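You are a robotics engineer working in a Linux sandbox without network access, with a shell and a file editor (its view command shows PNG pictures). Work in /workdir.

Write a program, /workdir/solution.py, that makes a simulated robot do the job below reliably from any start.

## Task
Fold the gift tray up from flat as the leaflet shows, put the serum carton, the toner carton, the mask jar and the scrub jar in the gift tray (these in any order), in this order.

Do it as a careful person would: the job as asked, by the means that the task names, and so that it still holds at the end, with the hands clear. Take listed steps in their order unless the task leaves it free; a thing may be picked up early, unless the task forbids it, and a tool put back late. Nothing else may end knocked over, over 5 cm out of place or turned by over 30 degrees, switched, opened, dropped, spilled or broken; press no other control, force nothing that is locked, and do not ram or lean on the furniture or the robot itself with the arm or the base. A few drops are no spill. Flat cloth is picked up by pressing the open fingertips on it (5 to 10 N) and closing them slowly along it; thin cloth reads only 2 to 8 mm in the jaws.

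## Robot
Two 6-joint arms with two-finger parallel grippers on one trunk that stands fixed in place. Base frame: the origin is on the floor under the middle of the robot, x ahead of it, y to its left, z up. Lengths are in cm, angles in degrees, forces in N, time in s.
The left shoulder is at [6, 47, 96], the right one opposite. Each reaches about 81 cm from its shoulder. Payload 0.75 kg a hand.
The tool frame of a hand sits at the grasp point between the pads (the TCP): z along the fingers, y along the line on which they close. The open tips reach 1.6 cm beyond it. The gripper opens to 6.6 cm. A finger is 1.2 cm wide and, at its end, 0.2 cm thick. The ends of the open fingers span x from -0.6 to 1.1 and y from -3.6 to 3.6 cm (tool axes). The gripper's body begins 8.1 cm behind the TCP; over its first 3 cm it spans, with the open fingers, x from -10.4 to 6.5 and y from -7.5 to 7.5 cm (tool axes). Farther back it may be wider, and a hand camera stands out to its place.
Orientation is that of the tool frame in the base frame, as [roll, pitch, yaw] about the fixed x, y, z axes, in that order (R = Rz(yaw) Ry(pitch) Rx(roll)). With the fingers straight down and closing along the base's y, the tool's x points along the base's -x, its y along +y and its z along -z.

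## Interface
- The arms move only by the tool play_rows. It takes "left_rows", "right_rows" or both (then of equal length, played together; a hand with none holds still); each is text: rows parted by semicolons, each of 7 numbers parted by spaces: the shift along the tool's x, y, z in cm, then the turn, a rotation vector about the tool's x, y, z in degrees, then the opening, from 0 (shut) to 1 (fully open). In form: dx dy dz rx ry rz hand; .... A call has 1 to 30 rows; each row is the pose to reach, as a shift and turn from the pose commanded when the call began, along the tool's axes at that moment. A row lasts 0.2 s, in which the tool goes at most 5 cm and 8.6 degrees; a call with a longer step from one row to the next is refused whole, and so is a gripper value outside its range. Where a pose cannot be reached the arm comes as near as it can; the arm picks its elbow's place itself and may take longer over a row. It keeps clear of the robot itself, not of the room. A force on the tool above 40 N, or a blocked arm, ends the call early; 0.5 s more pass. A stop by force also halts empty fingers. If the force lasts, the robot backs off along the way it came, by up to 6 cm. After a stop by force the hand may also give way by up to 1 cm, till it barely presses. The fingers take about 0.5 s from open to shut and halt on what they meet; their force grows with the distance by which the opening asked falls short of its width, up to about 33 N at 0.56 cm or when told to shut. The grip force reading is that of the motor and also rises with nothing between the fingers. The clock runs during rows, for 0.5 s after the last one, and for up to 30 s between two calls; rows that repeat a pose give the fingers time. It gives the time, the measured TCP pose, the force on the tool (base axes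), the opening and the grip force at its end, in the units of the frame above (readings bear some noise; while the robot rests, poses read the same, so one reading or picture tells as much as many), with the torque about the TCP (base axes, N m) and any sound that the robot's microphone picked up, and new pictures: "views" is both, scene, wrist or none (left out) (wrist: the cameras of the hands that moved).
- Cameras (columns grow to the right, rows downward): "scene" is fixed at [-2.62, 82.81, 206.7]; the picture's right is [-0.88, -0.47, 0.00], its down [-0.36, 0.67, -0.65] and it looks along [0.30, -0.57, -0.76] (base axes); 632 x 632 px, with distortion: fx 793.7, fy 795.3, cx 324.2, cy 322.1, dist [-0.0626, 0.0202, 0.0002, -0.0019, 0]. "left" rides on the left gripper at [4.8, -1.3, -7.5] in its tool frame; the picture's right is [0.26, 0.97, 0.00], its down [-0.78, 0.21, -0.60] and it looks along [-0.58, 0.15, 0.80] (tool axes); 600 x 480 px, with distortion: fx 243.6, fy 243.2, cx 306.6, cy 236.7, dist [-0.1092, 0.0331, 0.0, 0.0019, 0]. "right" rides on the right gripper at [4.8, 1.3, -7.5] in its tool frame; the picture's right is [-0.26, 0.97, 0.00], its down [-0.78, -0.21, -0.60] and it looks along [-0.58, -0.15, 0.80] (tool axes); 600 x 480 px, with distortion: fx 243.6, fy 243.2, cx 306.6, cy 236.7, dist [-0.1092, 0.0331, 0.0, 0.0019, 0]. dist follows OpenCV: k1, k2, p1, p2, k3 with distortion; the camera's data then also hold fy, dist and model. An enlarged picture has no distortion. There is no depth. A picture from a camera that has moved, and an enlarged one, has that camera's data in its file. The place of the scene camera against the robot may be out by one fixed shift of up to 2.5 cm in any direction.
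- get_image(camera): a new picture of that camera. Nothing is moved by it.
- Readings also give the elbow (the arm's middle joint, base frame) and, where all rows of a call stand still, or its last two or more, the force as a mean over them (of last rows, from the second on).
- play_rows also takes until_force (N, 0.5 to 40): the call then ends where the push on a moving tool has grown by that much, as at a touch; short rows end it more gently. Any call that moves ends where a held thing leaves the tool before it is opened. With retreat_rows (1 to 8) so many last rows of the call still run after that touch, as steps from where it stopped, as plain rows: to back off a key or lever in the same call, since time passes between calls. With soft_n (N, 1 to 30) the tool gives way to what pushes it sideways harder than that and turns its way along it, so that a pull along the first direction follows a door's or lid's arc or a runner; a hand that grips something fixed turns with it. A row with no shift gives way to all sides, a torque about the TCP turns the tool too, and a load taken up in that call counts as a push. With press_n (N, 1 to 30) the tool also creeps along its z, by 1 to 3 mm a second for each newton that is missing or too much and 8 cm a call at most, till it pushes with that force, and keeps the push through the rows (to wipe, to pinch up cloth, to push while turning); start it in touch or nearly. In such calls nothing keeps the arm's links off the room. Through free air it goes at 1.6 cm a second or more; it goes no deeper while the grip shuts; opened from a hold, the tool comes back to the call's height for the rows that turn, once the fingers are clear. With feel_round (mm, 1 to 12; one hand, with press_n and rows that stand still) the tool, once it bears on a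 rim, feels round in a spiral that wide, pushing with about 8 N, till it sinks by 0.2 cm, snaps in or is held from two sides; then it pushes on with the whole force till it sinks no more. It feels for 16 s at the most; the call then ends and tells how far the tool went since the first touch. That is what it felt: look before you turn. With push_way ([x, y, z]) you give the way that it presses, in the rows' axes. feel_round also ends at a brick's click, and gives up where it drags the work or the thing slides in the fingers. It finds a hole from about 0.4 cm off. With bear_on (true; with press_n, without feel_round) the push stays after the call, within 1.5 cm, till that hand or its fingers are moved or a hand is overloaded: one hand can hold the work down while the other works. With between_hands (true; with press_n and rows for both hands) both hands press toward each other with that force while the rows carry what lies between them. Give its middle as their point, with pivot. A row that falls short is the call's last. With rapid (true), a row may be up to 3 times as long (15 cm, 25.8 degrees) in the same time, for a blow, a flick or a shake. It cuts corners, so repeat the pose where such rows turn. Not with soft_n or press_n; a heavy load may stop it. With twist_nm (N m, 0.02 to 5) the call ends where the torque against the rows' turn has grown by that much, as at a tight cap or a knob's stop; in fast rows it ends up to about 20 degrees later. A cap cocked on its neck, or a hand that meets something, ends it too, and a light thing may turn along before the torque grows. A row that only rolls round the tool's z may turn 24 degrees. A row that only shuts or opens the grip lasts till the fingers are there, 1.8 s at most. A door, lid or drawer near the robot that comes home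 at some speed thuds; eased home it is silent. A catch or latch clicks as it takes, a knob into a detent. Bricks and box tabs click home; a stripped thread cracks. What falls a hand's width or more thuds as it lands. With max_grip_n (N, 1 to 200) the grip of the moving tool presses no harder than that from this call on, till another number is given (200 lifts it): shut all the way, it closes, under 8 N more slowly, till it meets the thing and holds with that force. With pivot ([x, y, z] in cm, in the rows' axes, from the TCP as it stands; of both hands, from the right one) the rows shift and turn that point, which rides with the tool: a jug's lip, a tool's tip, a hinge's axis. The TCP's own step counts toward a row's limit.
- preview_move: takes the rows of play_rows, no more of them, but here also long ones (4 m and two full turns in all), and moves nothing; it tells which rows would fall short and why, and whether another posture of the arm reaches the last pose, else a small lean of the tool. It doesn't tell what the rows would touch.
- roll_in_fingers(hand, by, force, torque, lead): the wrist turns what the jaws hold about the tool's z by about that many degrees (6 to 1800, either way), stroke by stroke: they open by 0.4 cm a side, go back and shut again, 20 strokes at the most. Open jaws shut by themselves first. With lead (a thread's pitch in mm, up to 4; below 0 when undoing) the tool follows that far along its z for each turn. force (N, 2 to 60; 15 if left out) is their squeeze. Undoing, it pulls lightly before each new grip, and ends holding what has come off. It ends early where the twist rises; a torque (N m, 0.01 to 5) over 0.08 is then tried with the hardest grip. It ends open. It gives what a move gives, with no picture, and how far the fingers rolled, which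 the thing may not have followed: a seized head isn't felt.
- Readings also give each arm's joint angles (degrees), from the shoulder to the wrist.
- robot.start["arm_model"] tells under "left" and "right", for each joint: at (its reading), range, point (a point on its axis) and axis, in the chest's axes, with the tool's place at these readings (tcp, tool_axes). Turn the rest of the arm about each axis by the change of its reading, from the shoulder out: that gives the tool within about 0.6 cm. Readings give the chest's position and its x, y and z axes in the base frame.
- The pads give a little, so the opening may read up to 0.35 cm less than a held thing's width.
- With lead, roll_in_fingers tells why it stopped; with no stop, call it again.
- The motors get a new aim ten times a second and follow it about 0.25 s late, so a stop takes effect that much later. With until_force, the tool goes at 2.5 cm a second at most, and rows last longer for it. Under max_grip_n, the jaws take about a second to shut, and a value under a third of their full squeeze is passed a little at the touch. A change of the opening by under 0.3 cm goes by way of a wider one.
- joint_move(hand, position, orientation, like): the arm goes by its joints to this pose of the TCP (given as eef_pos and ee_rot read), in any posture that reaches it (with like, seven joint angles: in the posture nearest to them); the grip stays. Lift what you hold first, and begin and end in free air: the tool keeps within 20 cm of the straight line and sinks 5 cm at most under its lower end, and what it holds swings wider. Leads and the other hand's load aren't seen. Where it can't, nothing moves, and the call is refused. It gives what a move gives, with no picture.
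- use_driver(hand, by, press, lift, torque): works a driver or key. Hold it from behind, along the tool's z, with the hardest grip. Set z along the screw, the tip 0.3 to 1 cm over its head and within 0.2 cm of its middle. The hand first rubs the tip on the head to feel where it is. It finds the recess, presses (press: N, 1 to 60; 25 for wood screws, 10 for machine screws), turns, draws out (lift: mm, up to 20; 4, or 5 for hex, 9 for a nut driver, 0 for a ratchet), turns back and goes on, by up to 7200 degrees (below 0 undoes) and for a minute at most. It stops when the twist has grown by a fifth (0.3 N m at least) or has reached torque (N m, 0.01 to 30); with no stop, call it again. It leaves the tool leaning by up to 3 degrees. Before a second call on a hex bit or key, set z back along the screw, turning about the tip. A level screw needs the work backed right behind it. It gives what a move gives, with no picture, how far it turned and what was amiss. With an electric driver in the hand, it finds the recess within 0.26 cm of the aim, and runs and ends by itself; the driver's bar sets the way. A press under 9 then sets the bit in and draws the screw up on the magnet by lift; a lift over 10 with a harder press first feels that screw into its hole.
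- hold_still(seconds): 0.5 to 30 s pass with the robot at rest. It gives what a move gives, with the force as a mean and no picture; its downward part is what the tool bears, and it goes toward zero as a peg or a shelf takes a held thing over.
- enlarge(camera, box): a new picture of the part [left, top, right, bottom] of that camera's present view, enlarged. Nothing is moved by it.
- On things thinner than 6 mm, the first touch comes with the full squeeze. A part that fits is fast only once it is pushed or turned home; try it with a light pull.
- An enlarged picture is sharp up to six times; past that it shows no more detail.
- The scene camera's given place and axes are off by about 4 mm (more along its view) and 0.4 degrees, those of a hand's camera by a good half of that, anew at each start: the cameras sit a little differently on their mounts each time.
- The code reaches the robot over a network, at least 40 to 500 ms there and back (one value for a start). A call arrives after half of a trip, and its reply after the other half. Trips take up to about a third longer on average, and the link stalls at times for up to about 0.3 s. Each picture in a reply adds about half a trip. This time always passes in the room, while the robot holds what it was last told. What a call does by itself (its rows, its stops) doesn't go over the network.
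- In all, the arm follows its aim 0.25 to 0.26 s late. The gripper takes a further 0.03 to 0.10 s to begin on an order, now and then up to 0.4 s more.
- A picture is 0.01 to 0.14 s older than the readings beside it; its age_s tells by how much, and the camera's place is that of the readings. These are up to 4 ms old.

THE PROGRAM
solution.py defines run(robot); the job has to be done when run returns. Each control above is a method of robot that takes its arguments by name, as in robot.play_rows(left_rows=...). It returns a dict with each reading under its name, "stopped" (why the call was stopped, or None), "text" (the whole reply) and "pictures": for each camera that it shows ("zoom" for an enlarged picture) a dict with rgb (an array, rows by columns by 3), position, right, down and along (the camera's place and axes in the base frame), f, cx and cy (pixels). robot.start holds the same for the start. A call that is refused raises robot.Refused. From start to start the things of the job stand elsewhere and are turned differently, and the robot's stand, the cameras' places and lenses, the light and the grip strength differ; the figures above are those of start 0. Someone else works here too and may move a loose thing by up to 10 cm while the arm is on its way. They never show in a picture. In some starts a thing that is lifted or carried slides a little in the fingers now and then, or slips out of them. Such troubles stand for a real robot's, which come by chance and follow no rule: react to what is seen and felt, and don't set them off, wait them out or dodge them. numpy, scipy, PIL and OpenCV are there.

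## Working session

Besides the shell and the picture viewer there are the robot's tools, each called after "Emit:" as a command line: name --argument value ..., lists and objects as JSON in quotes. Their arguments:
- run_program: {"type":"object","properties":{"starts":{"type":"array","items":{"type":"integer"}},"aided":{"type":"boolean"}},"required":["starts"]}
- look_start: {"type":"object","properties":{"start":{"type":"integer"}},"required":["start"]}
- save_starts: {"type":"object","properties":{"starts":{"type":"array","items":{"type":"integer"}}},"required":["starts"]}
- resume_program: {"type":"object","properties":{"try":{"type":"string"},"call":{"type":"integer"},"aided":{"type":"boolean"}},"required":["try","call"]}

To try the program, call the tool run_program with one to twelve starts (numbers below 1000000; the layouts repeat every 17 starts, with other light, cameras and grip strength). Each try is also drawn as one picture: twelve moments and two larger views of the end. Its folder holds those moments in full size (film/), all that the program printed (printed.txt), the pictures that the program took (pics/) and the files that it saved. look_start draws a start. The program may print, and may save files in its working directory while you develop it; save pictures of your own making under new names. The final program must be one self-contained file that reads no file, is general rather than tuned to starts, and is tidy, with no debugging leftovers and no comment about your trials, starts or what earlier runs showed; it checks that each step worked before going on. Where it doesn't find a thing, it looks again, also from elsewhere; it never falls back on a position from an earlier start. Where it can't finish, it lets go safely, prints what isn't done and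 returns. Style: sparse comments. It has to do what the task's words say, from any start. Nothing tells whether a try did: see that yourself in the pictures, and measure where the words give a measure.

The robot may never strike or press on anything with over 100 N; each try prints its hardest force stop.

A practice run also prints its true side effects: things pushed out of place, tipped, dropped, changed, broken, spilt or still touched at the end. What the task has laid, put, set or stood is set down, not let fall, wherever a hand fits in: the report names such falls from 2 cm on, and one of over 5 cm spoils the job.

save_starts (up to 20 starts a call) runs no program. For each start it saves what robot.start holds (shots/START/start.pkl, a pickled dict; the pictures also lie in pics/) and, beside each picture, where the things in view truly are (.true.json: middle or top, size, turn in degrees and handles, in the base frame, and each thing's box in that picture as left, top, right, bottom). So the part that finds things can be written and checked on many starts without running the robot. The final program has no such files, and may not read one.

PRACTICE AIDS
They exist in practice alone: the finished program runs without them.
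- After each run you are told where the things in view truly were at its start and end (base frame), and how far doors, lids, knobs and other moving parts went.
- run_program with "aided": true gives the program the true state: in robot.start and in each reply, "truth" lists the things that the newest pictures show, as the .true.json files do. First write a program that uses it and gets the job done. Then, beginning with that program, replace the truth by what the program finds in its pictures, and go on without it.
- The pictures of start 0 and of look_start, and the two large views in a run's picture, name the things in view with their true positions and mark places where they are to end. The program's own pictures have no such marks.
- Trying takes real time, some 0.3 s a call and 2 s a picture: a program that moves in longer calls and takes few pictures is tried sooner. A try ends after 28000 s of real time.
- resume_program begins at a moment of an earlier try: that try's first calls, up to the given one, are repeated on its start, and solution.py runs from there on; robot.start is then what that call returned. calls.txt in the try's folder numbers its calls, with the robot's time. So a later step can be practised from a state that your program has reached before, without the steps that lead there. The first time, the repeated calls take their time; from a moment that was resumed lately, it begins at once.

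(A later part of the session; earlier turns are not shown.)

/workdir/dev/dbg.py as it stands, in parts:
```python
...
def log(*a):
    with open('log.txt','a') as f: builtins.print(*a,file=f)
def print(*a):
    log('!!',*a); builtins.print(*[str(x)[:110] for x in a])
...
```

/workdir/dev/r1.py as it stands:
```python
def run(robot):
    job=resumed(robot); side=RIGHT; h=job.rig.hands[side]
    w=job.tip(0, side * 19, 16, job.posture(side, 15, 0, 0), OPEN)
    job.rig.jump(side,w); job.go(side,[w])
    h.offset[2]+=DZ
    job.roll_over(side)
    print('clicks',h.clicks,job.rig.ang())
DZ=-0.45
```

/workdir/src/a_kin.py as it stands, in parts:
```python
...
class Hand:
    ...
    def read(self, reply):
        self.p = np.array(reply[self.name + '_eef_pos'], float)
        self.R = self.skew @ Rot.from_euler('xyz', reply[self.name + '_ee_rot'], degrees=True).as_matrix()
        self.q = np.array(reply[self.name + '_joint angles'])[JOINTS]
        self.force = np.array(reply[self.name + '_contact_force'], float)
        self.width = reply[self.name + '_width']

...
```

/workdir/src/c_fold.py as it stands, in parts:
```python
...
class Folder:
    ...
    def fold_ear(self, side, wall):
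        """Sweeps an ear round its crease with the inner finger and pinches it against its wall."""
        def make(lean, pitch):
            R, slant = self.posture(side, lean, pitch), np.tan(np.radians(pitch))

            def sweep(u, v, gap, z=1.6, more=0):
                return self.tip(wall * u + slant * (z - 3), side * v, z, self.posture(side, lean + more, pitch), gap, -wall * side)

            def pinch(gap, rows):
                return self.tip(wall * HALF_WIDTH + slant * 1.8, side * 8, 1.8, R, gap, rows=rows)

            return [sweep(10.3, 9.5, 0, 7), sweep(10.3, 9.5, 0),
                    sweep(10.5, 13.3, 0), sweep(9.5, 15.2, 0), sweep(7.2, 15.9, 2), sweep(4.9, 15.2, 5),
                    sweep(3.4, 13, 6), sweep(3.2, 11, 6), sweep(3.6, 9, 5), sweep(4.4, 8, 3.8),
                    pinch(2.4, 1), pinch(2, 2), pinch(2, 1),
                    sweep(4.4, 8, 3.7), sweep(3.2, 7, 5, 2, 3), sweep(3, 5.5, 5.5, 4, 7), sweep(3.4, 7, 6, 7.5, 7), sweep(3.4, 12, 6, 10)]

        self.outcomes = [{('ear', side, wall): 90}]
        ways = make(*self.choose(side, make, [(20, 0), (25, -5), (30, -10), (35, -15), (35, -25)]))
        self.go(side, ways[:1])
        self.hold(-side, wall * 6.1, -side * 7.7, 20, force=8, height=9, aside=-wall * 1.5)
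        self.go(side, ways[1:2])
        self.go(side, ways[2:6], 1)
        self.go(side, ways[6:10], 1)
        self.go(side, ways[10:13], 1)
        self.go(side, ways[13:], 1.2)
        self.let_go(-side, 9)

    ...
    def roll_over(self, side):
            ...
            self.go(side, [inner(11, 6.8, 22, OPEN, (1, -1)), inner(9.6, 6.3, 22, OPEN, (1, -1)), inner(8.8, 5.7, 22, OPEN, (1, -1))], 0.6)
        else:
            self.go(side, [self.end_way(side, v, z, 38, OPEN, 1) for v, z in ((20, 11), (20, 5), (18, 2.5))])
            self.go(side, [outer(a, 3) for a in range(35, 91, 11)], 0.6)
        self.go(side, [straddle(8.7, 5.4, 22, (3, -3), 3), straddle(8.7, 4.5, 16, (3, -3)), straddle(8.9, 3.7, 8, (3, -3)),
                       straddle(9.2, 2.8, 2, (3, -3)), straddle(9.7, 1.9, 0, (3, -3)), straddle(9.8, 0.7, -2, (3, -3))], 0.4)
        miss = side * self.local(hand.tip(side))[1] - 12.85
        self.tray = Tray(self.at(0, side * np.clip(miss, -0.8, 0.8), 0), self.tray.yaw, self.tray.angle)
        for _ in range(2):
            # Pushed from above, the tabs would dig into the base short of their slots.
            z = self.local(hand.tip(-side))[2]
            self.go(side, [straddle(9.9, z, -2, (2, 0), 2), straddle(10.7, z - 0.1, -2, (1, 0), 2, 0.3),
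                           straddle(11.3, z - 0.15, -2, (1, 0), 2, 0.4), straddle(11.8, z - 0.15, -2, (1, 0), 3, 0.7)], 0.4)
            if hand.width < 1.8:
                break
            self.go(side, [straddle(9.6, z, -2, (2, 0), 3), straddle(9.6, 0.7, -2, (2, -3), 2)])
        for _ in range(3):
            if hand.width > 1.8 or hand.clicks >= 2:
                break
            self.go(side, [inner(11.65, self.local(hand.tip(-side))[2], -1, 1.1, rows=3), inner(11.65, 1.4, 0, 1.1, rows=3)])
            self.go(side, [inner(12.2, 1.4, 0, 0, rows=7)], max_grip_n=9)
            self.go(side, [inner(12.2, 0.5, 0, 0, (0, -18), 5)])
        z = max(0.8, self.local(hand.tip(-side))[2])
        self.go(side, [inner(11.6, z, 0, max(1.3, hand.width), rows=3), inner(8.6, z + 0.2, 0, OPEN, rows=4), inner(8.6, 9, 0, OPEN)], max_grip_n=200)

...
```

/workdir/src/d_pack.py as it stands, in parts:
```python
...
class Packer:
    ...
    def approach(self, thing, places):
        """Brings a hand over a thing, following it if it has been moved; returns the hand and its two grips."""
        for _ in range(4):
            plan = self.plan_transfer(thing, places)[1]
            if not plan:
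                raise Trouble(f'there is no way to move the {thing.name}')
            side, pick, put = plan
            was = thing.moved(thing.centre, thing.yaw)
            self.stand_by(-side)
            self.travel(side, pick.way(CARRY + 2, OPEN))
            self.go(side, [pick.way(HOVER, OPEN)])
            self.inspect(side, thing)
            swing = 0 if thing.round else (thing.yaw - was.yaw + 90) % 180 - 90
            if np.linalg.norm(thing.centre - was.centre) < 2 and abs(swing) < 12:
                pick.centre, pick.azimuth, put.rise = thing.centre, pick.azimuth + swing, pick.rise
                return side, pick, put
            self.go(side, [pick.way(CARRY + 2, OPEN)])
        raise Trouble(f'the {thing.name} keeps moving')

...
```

Emit:
resume_program --try "066_start116" --call 231 --aided true

```text
start 116: the program ran to its end; ended at 464 s after 14 calls; force stops 0; side effects: gift tray is still touched; picture: runs/069_start116/film.png
truly, at the start (base frame, cm): gift tray middle [45.8, -4.2, 74.9], turned -88.0 degrees; serum carton middle [60.1, 27.7, 76.5], turned 41.0 degrees; gift tray inside top [46.2, -4.2, 75.1], turned -88.0 degrees; toner carton middle [61.4, -34.0, 76.5], turned 122.0 degrees; mask jar middle [48.1, 26.3, 76.8], turned 167.0 degrees; scrub jar middle [35.3, -34.9, 76.8], turned -84.0 degrees; gift tray right front ear middle [36.8, -20.0, 74.9], turned to 0.0 degrees (shut 90.0, open 0.0); gift tray left inner wall middle [44.9, 16.7, 74.9], turned to 0.0 degrees (shut 90.0, open 0.0); gift tray left front ear middle [35.6, 10.9, 74.9], turned to 0.0 degrees (shut 90.0, open 0.0); gift tray left wall top middle [45.0, 13.9, 74.9], turned to 0.0 degrees (shut 90.0, open 0.0); gift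 tray left outer wall middle [45.1, 11.0, 74.9], turned to 0.0 degrees (shut 90.0, open 0.0); gift tray right wall top middle [46.5, -22.2, 74.9], turned to 0.0 degrees (shut 90.0, open 0.0); gift tray right outer wall middle [46.4, -19.3, 74.9], turned to 0.0 degrees (shut 90.0, open 0.0); gift tray right inner wall middle [46.6, -25.0, 74.9], turned to 0.0 degrees (shut 90.0, open 0.0); gift tray front wall middle [36.0, -4.6, 74.9], turned to 0.0 degrees (shut 90.0, open 0.0); gift tray left back ear middle [54.7, 11.6, 74.9], turned to 0.0 degrees (shut 90.0, open 0.0)
truly, at the end (base frame, cm): gift tray middle [41.0, -5.4, 74.9], turned -90.0 degrees; serum carton middle [60.2, 27.7, 76.5], turned 41.0 degrees; gift tray inside top [41.4, -5.4, 75.1], turned -90.0 degrees; toner carton middle [61.4, -34.0, 76.5], turned 122.0 degrees; mask jar middle [48.6, 28.8, 76.8], turned 169.0 degrees; scrub jar middle [35.5, -38.3, 76.8], turned -81.0 degrees; gift tray right wall top middle [41.0, -17.7, 80.1], turned to 84.5 degrees (shut 90.0, open 0.0); gift tray left back ear middle [45.1, 6.7, 77.6], turned to 91.8 degrees (shut 90.0, open 0.0); gift tray right inner wall middle [41.0, -17.3, 77.6], turned to 94.7 degrees (shut 90.0, open 0.0); gift tray left front ear middle [37.0, 6.8, 77.4], turned to 90.8 degrees (shut 90.0, open 0.0); blue work board middle [47.8, -4.1, 74.4], turned -88.0 degrees; gift tray right outer wall middle [41.0, -18.0, 77.5], turned to 89.4 degrees (shut 90.0, open 0.0); gift tray right back ear middle [45.1, -17.7, 77.6], turned to 89.6 degrees (shut 90.0, open 0.0); gift tray back wall middle [48.3, -5.4, 77.5], turned to 86.9 degrees (shut 90.0, open 0.0); gift tray right front ear middle [37.0, -17.7, 77.4], turned to 89.6 degrees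 (shut 90.0, open 0.0); gift tray left outer wall middle [41.0, 9.7, 75.0], turned to 0.1 degrees (shut 90.0, open 0.0)
truly, parts that move: gift tray right front ear turns from 90 (shut) to 0 (open) degrees: 0 at the start, 0 to 90 on the way, 89.6 at the end; gift tray left inner wall turns from 90 (shut) to 0 (open) degrees: 0 at the start, 0 to 0 on the way, 0 at the end; gift tray left front ear turns from 90 (shut) to 0 (open) degrees: 0 at the start, 0 to 90.9 on the way, 90.8 at the end; gift tray left wall top turns from 90 (shut) to 0 (open) degrees: 0 at the start, 0 to 0 on the way, -0 at the end; gift tray left outer wall turns from 90 (shut) to 0 (open) degrees: 0 at the start, 0 to 0.1 on the way, 0.1 at the end; gift tray right wall top turns from 90 (shut) to 0 (open) degrees: 0 at the start, 0 to 98.3 on the way, 84.5 at the end; gift tray right outer wall turns from 90 (shut) to 0 (open) degrees: 0 at the start, 0 to 90.5 on the way, 89.4 at the end; gift tray right inner wall turns from 90 (shut) to 0 (open) degrees: 0 at the start, 0 to 100.3 on the way, 94.7 at the end
clicks 2 bw=87 fw=89 lbe=92 lfe=91 rbe=90 rfe=90 riw=95 row=89 rwt=84 T41.0,-5.4,0
```

```bash
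cd /workdir && ./lg $(ls runs | tail -1) | tail -n +5| cut -c1-160;  sed -i 's/^DZ=.*/DZ=-0.45/' dev/r1.py && ./mkres dev/r1.py 066_start116:231
```

```text
[5] roll_over r [-0 -14.9 3.3][-0 -8.9 5.7] w6.53 e[-0 -0.1 0 ] o0.7 F[-5 -5 3.] bw=87 riw=3 row=90 rwt=71 T41.0,-5.2,0
[6] roll_over r [-0.7 -11.9 0.5][-0.7 -8.9 0.5] w2.98 e[-0.6 0.7 -0.2] o0.7 F[-5 -7 4.] bw=87 riw=58 row=89 rwt=98 T41.0,-5.2,0
[7] roll_over r [-0.6 -12.7 0.5][-0.6 -10.6 0.5] w2.08 e[-0.5 0.2 0.2] o0.7 F[-1 -0 3.] bw=87 riw=86 row=90 rwt=80 T41.1,-5.2,0
[8] roll_over r [-0.3 -12.7 0.7][-0.2 -9.6 0.6] w3.09 e[-0.2 -0.1 -0.1] o0.7 F[-3 -6 -0.] bw=87 riw=70 row=90 rwt=84 T41.1,-5.2,1
[9] roll_over r [-0.2 -12.6 0.7][-0.2 -10.9 0.6] w1.74 e[-0.2 0 0.2] o0.7 F[2 0 3.] bw=87 riw=96 row=90 rwt=74 T41.1,-5.2,1
 >> stopped in row 5 (right hand): the held thing left the tool; the commanded pose is now the measured one
[11] roll_over r [-0 -12.7 1.1][-0 -11.6 1.1] w1.15 e[-0 0.1 -0.3] o0.7 F[5 5 -3.] bw=87 riw=99 row=90 rwt=80 T41.1,-5.2,1
 >> heard: click, click
[12] roll_over r [-0 -12.7 1.2][-0 -11.7 1.2] w0.92 e[-0 0 -0.2] o0.7 F[4 5 -0.] bw=87 riw=99 row=90 rwt=81 T41.1,-5.2,1
[13] roll_over r [-0.2 -12.7 0 ][-0.2 -11.8 0 ] w0.92 e[-0.2 -0 -0.5] o0.7 F[3 3 17.] bw=87 riw=96 row=90 rwt=84 T41.1,-5.2,0
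[14] roll_over r [-0.1 -15 8.7][-0.1 -8.4 8.7] w6.61 e[-0.1 0.2 -0.3] o0.7 F[-0 -0 -2.] bw=87 riw=95 row=89 rwt=84 T41.0,-5.4,0
!! clicks 2 bw=87 riw=95 row=89 rwt=84 T41.0,-5.4,0
```

Emit:
resume_program --try "066_start116" --call 231 --aided true

```text
start 116: the program ran to its end; ended at 463 s after 13 calls; force stops 0; side effects: gift tray is still touched; picture: runs/070_start116/film.png
truly, at the start (base frame, cm): gift tray middle [45.8, -4.2, 74.9], turned -88.0 degrees; serum carton middle [60.1, 27.7, 76.5], turned 41.0 degrees; gift tray inside top [46.2, -4.2, 75.1], turned -88.0 degrees; toner carton middle [61.4, -34.0, 76.5], turned 122.0 degrees; mask jar middle [48.1, 26.3, 76.8], turned 167.0 degrees; scrub jar middle [35.3, -34.9, 76.8], turned -84.0 degrees; gift tray right front ear middle [36.8, -20.0, 74.9], turned to 0.0 degrees (shut 90.0, open 0.0); gift tray left inner wall middle [44.9, 16.7, 74.9], turned to 0.0 degrees (shut 90.0, open 0.0); gift tray left front ear middle [35.6, 10.9, 74.9], turned to 0.0 degrees (shut 90.0, open 0.0); gift tray left wall top middle [45.0, 13.9, 74.9], turned to 0.0 degrees (shut 90.0, open 0.0); gift tray left outer wall middle [45.1, 11.0, 74.9], turned to 0.0 degrees (shut 90.0, open 0.0); gift tray right wall top middle [46.5, -22.2, 74.9], turned to 0.0 degrees (shut 90.0, open 0.0); gift tray right outer wall middle [46.4, -19.3, 74.9], turned to 0.0 degrees (shut 90.0, open 0.0); gift tray right inner wall middle [46.6, -25.0, 74.9], turned to 0.0 degrees (shut 90.0, open 0.0); gift tray front wall middle [36.0, -4.6, 74.9], turned to 0.0 degrees (shut 90.0, open 0.0); gift tray left back ear middle [54.7, 11.6, 74.9], turned to 0.0 degrees (shut 90.0, open 0.0)
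truly, at the end (base frame, cm): gift tray middle [41.1, -5.2, 74.9], turned -90.0 degrees; serum carton middle [60.2, 27.7, 76.5], turned 41.0 degrees; gift tray inside top [41.5, -5.2, 75.1], turned -90.0 degrees; toner carton middle [61.4, -34.0, 76.5], turned 122.0 degrees; mask jar middle [48.6, 28.8, 76.8], turned 169.0 degrees; scrub jar middle [35.5, -38.3, 76.8], turned -81.0 degrees; gift tray right wall top middle [41.2, -17.4, 80.1], turned to 81.1 degrees (shut 90.0, open 0.0); gift tray right inner wall middle [41.2, -17.1, 77.6], turned to 98.0 degrees (shut 90.0, open 0.0); gift tray right outer wall middle [41.2, -17.8, 77.5], turned to 89.5 degrees (shut 90.0, open 0.0); gift tray left back ear middle [45.1, 7.0, 77.5], turned to 91.8 degrees (shut 90.0, open 0.0); blue work board middle [47.8, -4.1, 74.4], turned -88.0 degrees; gift tray left front ear middle [37.0, 7.0, 77.4], turned to 90.9 degrees (shut 90.0, open 0.0); gift tray right back ear middle [45.3, -17.4, 77.6], turned to 89.6 degrees (shut 90.0, open 0.0); gift tray right front ear middle [37.2, -17.5, 77.4], turned to 89.6 degrees (shut 90.0, open 0.0); gift tray back wall middle [48.4, -5.1, 77.5], turned to 86.9 degrees (shut 90.0, open 0.0); gift tray front wall middle [33.9, -5.2, 77.5], turned to 89.3 degrees (shut 90.0, open 0.0)
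truly, parts that move: gift tray right front ear turns from 90 (shut) to 0 (open) degrees: 0 at the start, 0 to 90 on the way, 89.6 at the end; gift tray left inner wall turns from 90 (shut) to 0 (open) degrees: 0 at the start, 0 to 0 on the way, 0 at the end; gift tray left front ear turns from 90 (shut) to 0 (open) degrees: 0 at the start, 0 to 90.9 on the way, 90.9 at the end; gift tray left wall top turns from 90 (shut) to 0 (open) degrees: 0 at the start, 0 to 0 on the way, -0 at the end; gift tray left outer wall turns from 90 (shut) to 0 (open) degrees: 0 at the start, 0 to 0 on the way, 0 at the end; gift tray right wall top turns from 90 (shut) to 0 (open) degrees: 0 at the start, 0 to 98.8 on the way, 81.1 at the end; gift tray right outer wall turns from 90 (shut) to 0 (open) degrees: 0 at the start, 0 to 90.5 on the way, 89.5 at the end; gift tray right inner wall turns from 90 (shut) to 0 (open) degrees: 0 at the start, 0 to 109.4 on the way, 98 at the end
clicks 2 bw=87 fw=89 lbe=92 lfe=91 rbe=90 rfe=90 riw=98 row=90 rwt=81 T41.1,-5.2,0
```

```bash
cd /workdir && ./lg $(ls runs | tail -1) | tail -n +5| cut -c1-160
```

```text
[5] roll_over r [0.1 -15 3.4][0.1 -8.9 5.8] w6.57 e[0.1 -0.1 0.1] o-0.3 F[-4 -5 4.] bw=87 riw=5 row=90 rwt=87 T41.0,-5.2,0
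[6] roll_over r [-0.2 -11.8 1 ][-0.2 -9 1 ] w2.86 e[-0.2 0.7 0.3] o-0.3 F[-4 -6 8.] bw=87 riw=58 row=90 rwt=99 T41.0,-5.2,0
[7] roll_over r [-0.1 -12.7 1.1][-0.1 -10.5 1 ] w2.18 e[-0.1 0.2 0.2] o-0.3 F[1 0 0.] bw=87 riw=80 row=89 rwt=85 T41.0,-5.2,0
[8] roll_over r [-0.1 -12.7 1.1][-0 -9.6 1 ] w3.11 e[-0 -0.1 0.3] o-0.3 F[-8 -12 13.] bw=87 riw=76 row=88 rwt=77 T41.0,-5.2,0
[9] roll_over r [-0 -12.6 1 ][-0 -11.8 1 ] w0.82 e[-0 -0.4 0.2] o-0.3 F[-1 -3 -0.] bw=87 riw=109 row=90 rwt=71 T41.1,-5.2,0
[10] roll_over r [-0.1 -12.7 1.3][-0.1 -11.6 1.2] w1.13 e[-0.1 0.1 -0.2] o-0.3 F[5 6 -4.] bw=87 riw=109 row=90 rwt=70 T41.1,-5.2,0
[11] roll_over r [-0.1 -12.6 1.3][-0.1 -11.8 1.2] w0.85 e[-0.1 0 -0.2] o-0.3 F[6 6 0.] bw=87 riw=109 row=90 rwt=71 T41.1,-5.2,0
 >> heard: click, click
[12] roll_over r [-0 -12.6 1 ][-0 -11.7 1 ] w0.90 e[-0 0 0.5] o-0.3 F[-3 -3 31.] bw=87 riw=100 row=90 rwt=81 T41.1,-5.2,0
[13] roll_over r [0 -15.2 9 ][0 -8.6 9 ] w6.60 e[0 0 0.] o-0.3 F[-1 -1 -3.] bw=87 riw=98 row=90 rwt=81 T41.1,-5.2,0
!! clicks 2 bw=87 riw=98 row=90 rwt=81 T41.1,-5.2,0
```

```bash
cd /workdir && ./lg 066_start109 | grep -B12 -A6 'passed its limit' | head -24 | cut -c1-170; ./lg 066_start109 | grep -B3 -A2 "robot's body" | cut -c1-170
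```

```text
[257] roll_over l [0 12.7 6.8][-0 18.8 4.4] w6.55 e[0 -0 -0.1] o-0.2 F[-4 5 1.] low=74 lwt=55 riw=87 row=90 rwt=92 T38.2,-2.8,3
[258] roll_over l [-0 8.9 5.7][-0.1 15 3.3] w6.56 e[-0 0.1 0 ] o-0.2 F[-4 6 4.] liw=5 low=90 lwt=81 riw=87 row=90 rwt=92 T38.2,-2.8,3
 >> stopped in row 12 (left hand): the held thing left the tool; the commanded pose is now the measured one
[260] roll_over l [0.1 9.7 2 ][0.1 12.6 1.9] w2.96 e[0.1 -0.1 0 ] o-0.2 F[3 -1 4.] liw=50 low=90 lwt=99 riw=87 row=90 rwt=92 T38.2,-2.8,3
[261] roll_over l [-0 10.6 2 ][-0 12.6 2.1] w2.07 e[0 -0.2 -0.1] o-0.2 F[7 -10 -1.] liw=66 low=89 lwt=94 riw=87 row=90 rwt=92 T38.2,-2.8,3
[262] roll_over l [-0.3 9.4 2.7][-0.3 12.6 2.6] w3.19 e[-0.2 -0 0.2] o-0.2 F[-1 1 -3.] liw=49 low=90 lwt=91 riw=87 row=90 rwt=92 T38.2,-2.7,3
[263] roll_over l [-0.3 10.8 2.7][-0.3 12.7 2.7] w1.85 e[-0.2 -0.1 -0.2] o-0.2 F[7 -10 -4.] liw=64 low=89 lwt=96 riw=87 row=90 rwt=92 T38.2,-2.7,3
[264] roll_over l [-0.3 9.2 3.1][-0.4 12.6 3.1] w3.40 e[-0.3 -0.2 -0 ] o-0.2 F[-1 2 -2.] liw=48 low=90 lwt=84 riw=87 row=90 rwt=92 T38.2,-2.7,3
[265] roll_over l [-0.3 11 3.2][-0.3 12.7 3.2] w1.70 e[-0.3 -0.1 -0.2] o-0.2 F[5 -8 -6.] liw=61 low=89 lwt=98 riw=87 row=90 rwt=92 T38.3,-2.7,3
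[266] roll_over l [-0.3 11 3.2][-0.3 12.7 3.2] w1.64 e[-0.3 -0.4 1.8] o-0.2 F[-5 3 25.] liw=65 low=89 lwt=95 riw=87 row=90 rwt=92 T38.3,-2.7,3
[267] roll_over l [-0.2 10.9 2.8][-0.2 12.6 2.8] w1.78 e[-0.1 -0.4 1.4] o-0.2 F[-4 1 18.] liw=65 low=89 lwt=95 riw=87 row=90 rwt=92 T38.3,-2.7,3
[268] roll_over l [-0.1 10.4 1.5][-0.1 12.7 1.5] w2.29 e[-0 -0.6 1 ] o-0.2 F[-2 -1 25.] liw=65 low=89 lwt=95 riw=87 row=90 rwt=92 T38.3,-2.7,3
 >> stopped in row 5 (right hand): the force on the tool passed its limit at 40 N (the readings are from after the stop); the commanded pose is now the measured one
[269] roll_over l [-0.2 10.3 1.5][-0.2 13.7 1.4] w3.41 e[-0 -0 0.] o-0.2 F[1 -1 2.] liw=70 low=88 lwt=88 riw=87 row=90 rwt=92 T38.3,-2.6,3
!! stopped in row 5 (right hand): the force on the tool passed its limit at 40 N (the readings are from after the stop); the commanded pose is now the measured one
[270] back_off l [-0.3 10 10.2][-0.3 15 10.2] w4.94 e[-0.1 0.5 -1.2] o-0.2 F[2 -2 -9.] liw=66 low=60 lwt=35 riw=87 row=90 rwt=92 T38.2,-1.4,3
[271] back_off r [0.1 -5.8 10.7][0 -4.7 11.1] w1.26 e[0.1 -0.4 -0.6] o0.0 F[-0 -1 -3.] liw=68 low=48 lwt=42 riw=87 row=90 rwt=92 T38.2,-2.1,3
LOOK v17 t=560 [38 -1.5 74.7 2.7] w=0.019 row=90 rwt=88 riw=92 low=47 lwt=45 liw=72 | liw=39 low=47 lwt=45 riw=87 row=90 rwt=92 T38.2,-1.5,3
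STEP close the left end 3
[279] square_walls r [-0.1 -12.1 13 ] w0.01 e[-0.1 -0.1 0 ] o0.0 F[2 2 2.] liw=39 low=47 lwt=45 riw=87 row=90 rwt=92 T38.2,-1.5,3
[279] square_walls l [-0.1 13.9 13 ] w0.00 e[-0.1 -0.1 -0 ] o-0.2 F[-0 -1 2.] liw=39 low=47 lwt=45 riw=87 row=90 rwt=92 T38.2,-1.5,3
[40] hold r [1.2 -1.9 2.4] w0.01 e[-0.3 0.1 -0.1] o-0.0 F[2 1 1.] bw=22 fw=42 T39.1,-2.3,1
[41] touch r [1 -2.1 0.2] w0.01 e[-0.5 -0 0.1] o-0.0 F[-7 -9 13.] bw=22 fw=42 T39.1,-2.3,1
[42] hold r [1 -2 0.3] w0.01 e[-0.5 0 0.1] o-0.1 F[-6 -0 28.] bw=22 fw=42 T39.1,-2.3,1
 >> left hand out of reach, approached as far as the arm can: row 9 (row 9: the arm would meet the robot's body; short by 0.3 cm and 0.0 degrees)
[43] crease l [-12.9 5.8 2.4] w0.00 e[-0.1 -0.2 0.4] o0.0 F[1 -1 2.] bw=22 fw=42 T39.1,-2.3,1
[45] crease l [-3 6.1 1.8] w0.00 e[0.3 0.1 -0.2] o0.0 F[-4 -5 11.] bw=22 fw=159 lfe=-74 rfe=-74 T39.1,-2.3,1
```

```bash
cd /workdir && ./lg 066_start116 | sed -n '/STEP fold in the left front ear/,/STEP fold in the left back ear 2/p' | cut -c1-170
```

```text
STEP fold in the left front ear 1
[139] fold_ear l [-10.4 9.4 7.2] w0.00 e[-0.1 -0.1 0.2] o0.1 F[1 -0 3.] bw=82 fw=84 T41.7,-4.6,-2
[140] hold r [-4.6 -7.6 2.6] w0.01 e[0 0.1 0.1] o0.1 F[2 1 2.] bw=82 fw=84 T41.7,-4.6,-2
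[141] touch r [-5.5 -7.6 0.5] w0.01 e[0.6 0.1 0.4] o0.1 F[3 1 13.] bw=82 fw=84 T41.7,-4.6,-2
[142] hold r [-5.9 -7.8 0.3] w0.01 e[0.2 -0.1 0.1] o0.3 F[0 0 13.] bw=82 fw=82 T41.4,-4.6,-1
[143] fold_ear l [-10.7 9.2 1.9] w0.00 e[-0.4 -0.3 0.3] o0.1 F[-1 0 6.] bw=82 fw=82 T41.5,-4.7,-1
[144] fold_ear l [-10 15.1 1.6][-4.9 15.1 1.6] w5.03 e[-0.1 -0.1 -0 ] o0.1 F[-4 3 2.] bw=82 fw=83 lfe=63 T41.6,-4.8,-2
[145] fold_ear l [-8 8.1 1.5][-4.3 8.1 1.5] w3.78 e[0.2 0.1 -0.1] o0.1 F[-4 6 1.] bw=82 fw=83 lfe=144 T41.8,-4.9,-3
[146] fold_ear l [-8 8.2 1.6][-6 8.2 1.7] w1.97 e[0.2 0.2 -0.2] o0.1 F[2 -3 -3.] bw=82 fw=83 lfe=164 T42.0,-5.0,-4
[147] fold_ear l [-9.4 12 10 ][-3.4 11.9 10 ] w6.06 e[-0 -0 -0.] o0.1 F[4 -5 -3.] bw=82 fw=83 T41.9,-5.0,-4
[148] let_go r [-6 -7.9 9 ] w0.01 e[-0.2 -0.2 -0 ] o0.3 F[-0 -1 -3.] bw=82 fw=83 T41.9,-5.0,-4
LOOK v13 t=276 [42.1 -5.7 74.4 -4 ] w=0.010 fw=85 bw=84 | bw=82 fw=83 T41.9,-5.0,-4
STEP fold in the left back ear 1
[153] fold_ear l [10.3 9.5 6.9] w0.00 e[-0 0 -0.1] o0.1 F[-9 8 0.] bw=82 fw=83 T41.9,-5.0,-4
[154] hold r [4.7 -7.8 2.5] w0.00 e[0.1 -0.2 0 ] o0.3 F[0 -1 1.] bw=82 fw=83 T41.9,-5.0,-4
[155] touch r [5.8 -7.6 0.5] w0.00 e[-0.3 0.1 0.4] o0.3 F[-12 -8 15.] bw=80 fw=83 T42.1,-5.0,-2
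[156] hold r [5.7 -7.7 0.3] w0.00 e[-0.4 0 0.1] o0.5 F[-8 -4 14.] bw=80 fw=83 T42.2,-5.0,-2
[157] fold_ear l [10.3 9.5 1.5] w0.00 e[0 0 -0.1] o0.1 F[1 -0 3.] bw=80 fw=83 T42.2,-5.0,-2
[158] fold_ear l [5.3 15.6 1.7][10.3 15.6 1.7] w4.96 e[0.4 0.4 0.1] o0.1 F[9 -4 -2.] bw=80 fw=83 lbe=16 T41.0,-5.7,4
[159] fold_ear l [7.2 12.2 1.2][11 12.4 1.2] w3.82 e[3.1 4.1 -0.4] o0.1 F[-8 19 5.] bw=69 fw=83 lbe=98 rbe=80 T42.2,-6.1,-1
[160] fold_ear l [8.6 11.8 1.1][10.6 11.9 1.2] w2.01 e[2.7 3.6 -0.7] o0.1 F[-8 16 2.] bw=73 fw=83 lbe=101 rbe=79 T43.0,-6.1,-5
[161] fold_ear l [3.4 12 9.9][9.4 12 9.9] w5.99 e[-0 -0 -0.1] o0.1 F[8 -6 -1.] bw=76 fw=83 lbe=54 rbe=79 T40.8,-7.5,7
[162] let_go r [6.2 -8.6 9 ] w0.00 e[-0.1 -0 0 ] o0.5 F[-1 -1 -2.] bw=76 fw=83 lbe=54 rbe=79 T40.8,-7.5,7
LOOK v14 t=302 [41 -8.2 74.4 7 ] w=0.013 fw=85 bw=78 rbe=80 lbe=52 | bw=76 fw=83 lbe=54 rbe=79 T40.8,-7.5,7
STEP fold in the left back ear 2
```

```bash
cd /workdir && cat > dev/ears.py <<'E'
import sys,re,glob
for f in sorted(sum([glob.glob(f'/workdir/runs/{p}*/log.txt') for p in sys.argv[1:]],[])):
    L=[l for l in open(f) if l.startswith(('LOOK','STEP'))]; out=[]
    for i,l in enumerate(L):
        if l.startswith('STEP') and i+1<len(L) and L[i+1].startswith('LOOK'):
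            a,b=[re.search(r'T(-?[\d.]+),(-?[\d.]+),(-?\d+)',x) for x in (L[i-1],L[i+1])]
            if not(a and b): continue
            d=[float(b[k])-float(a[k]) for k in (1,2,3)]
            if 'ear' in l.split(): out.append(''.join(w[0] for w in l.split()[4:6])+f'({d[0]:.1f},{d[1]:.1f},{d[2]:.0f})')
    print(f.split('/')[-2],*out)
E
python3 dev/ears.py 065 066; grep -n "force=8" dev/*.py | head -3
```

```text
065_start104 rf(-0.8,0.4,3) rb(0.1,0.0,0) lf(0.0,-0.1,0) lb(0.2,-0.1,3)
065_start112 rf(0.1,0.3,3) rb(0.6,-0.1,-1) lf(0.1,-0.1,0) lb(-0.1,0.5,4)
066_start103 rf(0.0,0.1,2) rb(0.3,0.0,-3) lf(-0.2,-0.1,-1) lb(-0.1,0.2,3)
066_start105 rf(0.3,0.1,2) rb(0.3,0.0,-2) lf(0.2,-0.3,-1) lb(0.2,0.2,2)
066_start109 rf(-0.1,0.2,2) rb(0.3,-0.1,-2) lf(0.1,-0.3,-1) lb(0.0,0.2,4)
066_start116 rf(0.1,0.1,1) rb(0.7,-0.2,-2) lf(0.2,-0.4,-2) lb(-1.1,-2.5,11) lb(0.1,-0.2,1)
```

```bash
cd /workdir && python3 - <<'E'
def sub(f,a,b):
    s=open(f).read(); assert s.count(a)==1,(f,a,s.count(a)); open(f,'w').write(s.replace(a,b))
C='src/c_fold.py'
sub(C,"        for _ in range(2):\n            # Pushed","        for _ in range(4):\n            # Pushed")
sub(C,"(0, -18), 5)","(0, -15), 5)")
sub(C,"20, force=8, height=9","20, force=13, height=9")
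sub(C,"sweep(10.5, 13.3, 0), sweep(9.5, 15.2, 0), sweep(7.2, 15.9, 2), sweep(4.9, 15.2, 5),","sweep(10.7, 13.5, 0), sweep(9.7, 15.5, 0), sweep(7.2, 16.3, 2), sweep(4.7, 15.5, 5),")
sub(C,"sweep(3.4, 13, 6), sweep(3.2, 11, 6)","sweep(3.2, 13.1, 6.2), sweep(3.1, 11, 6.1)")
E
./mk3 dev/dbg.py
```

```text
(no output)
```

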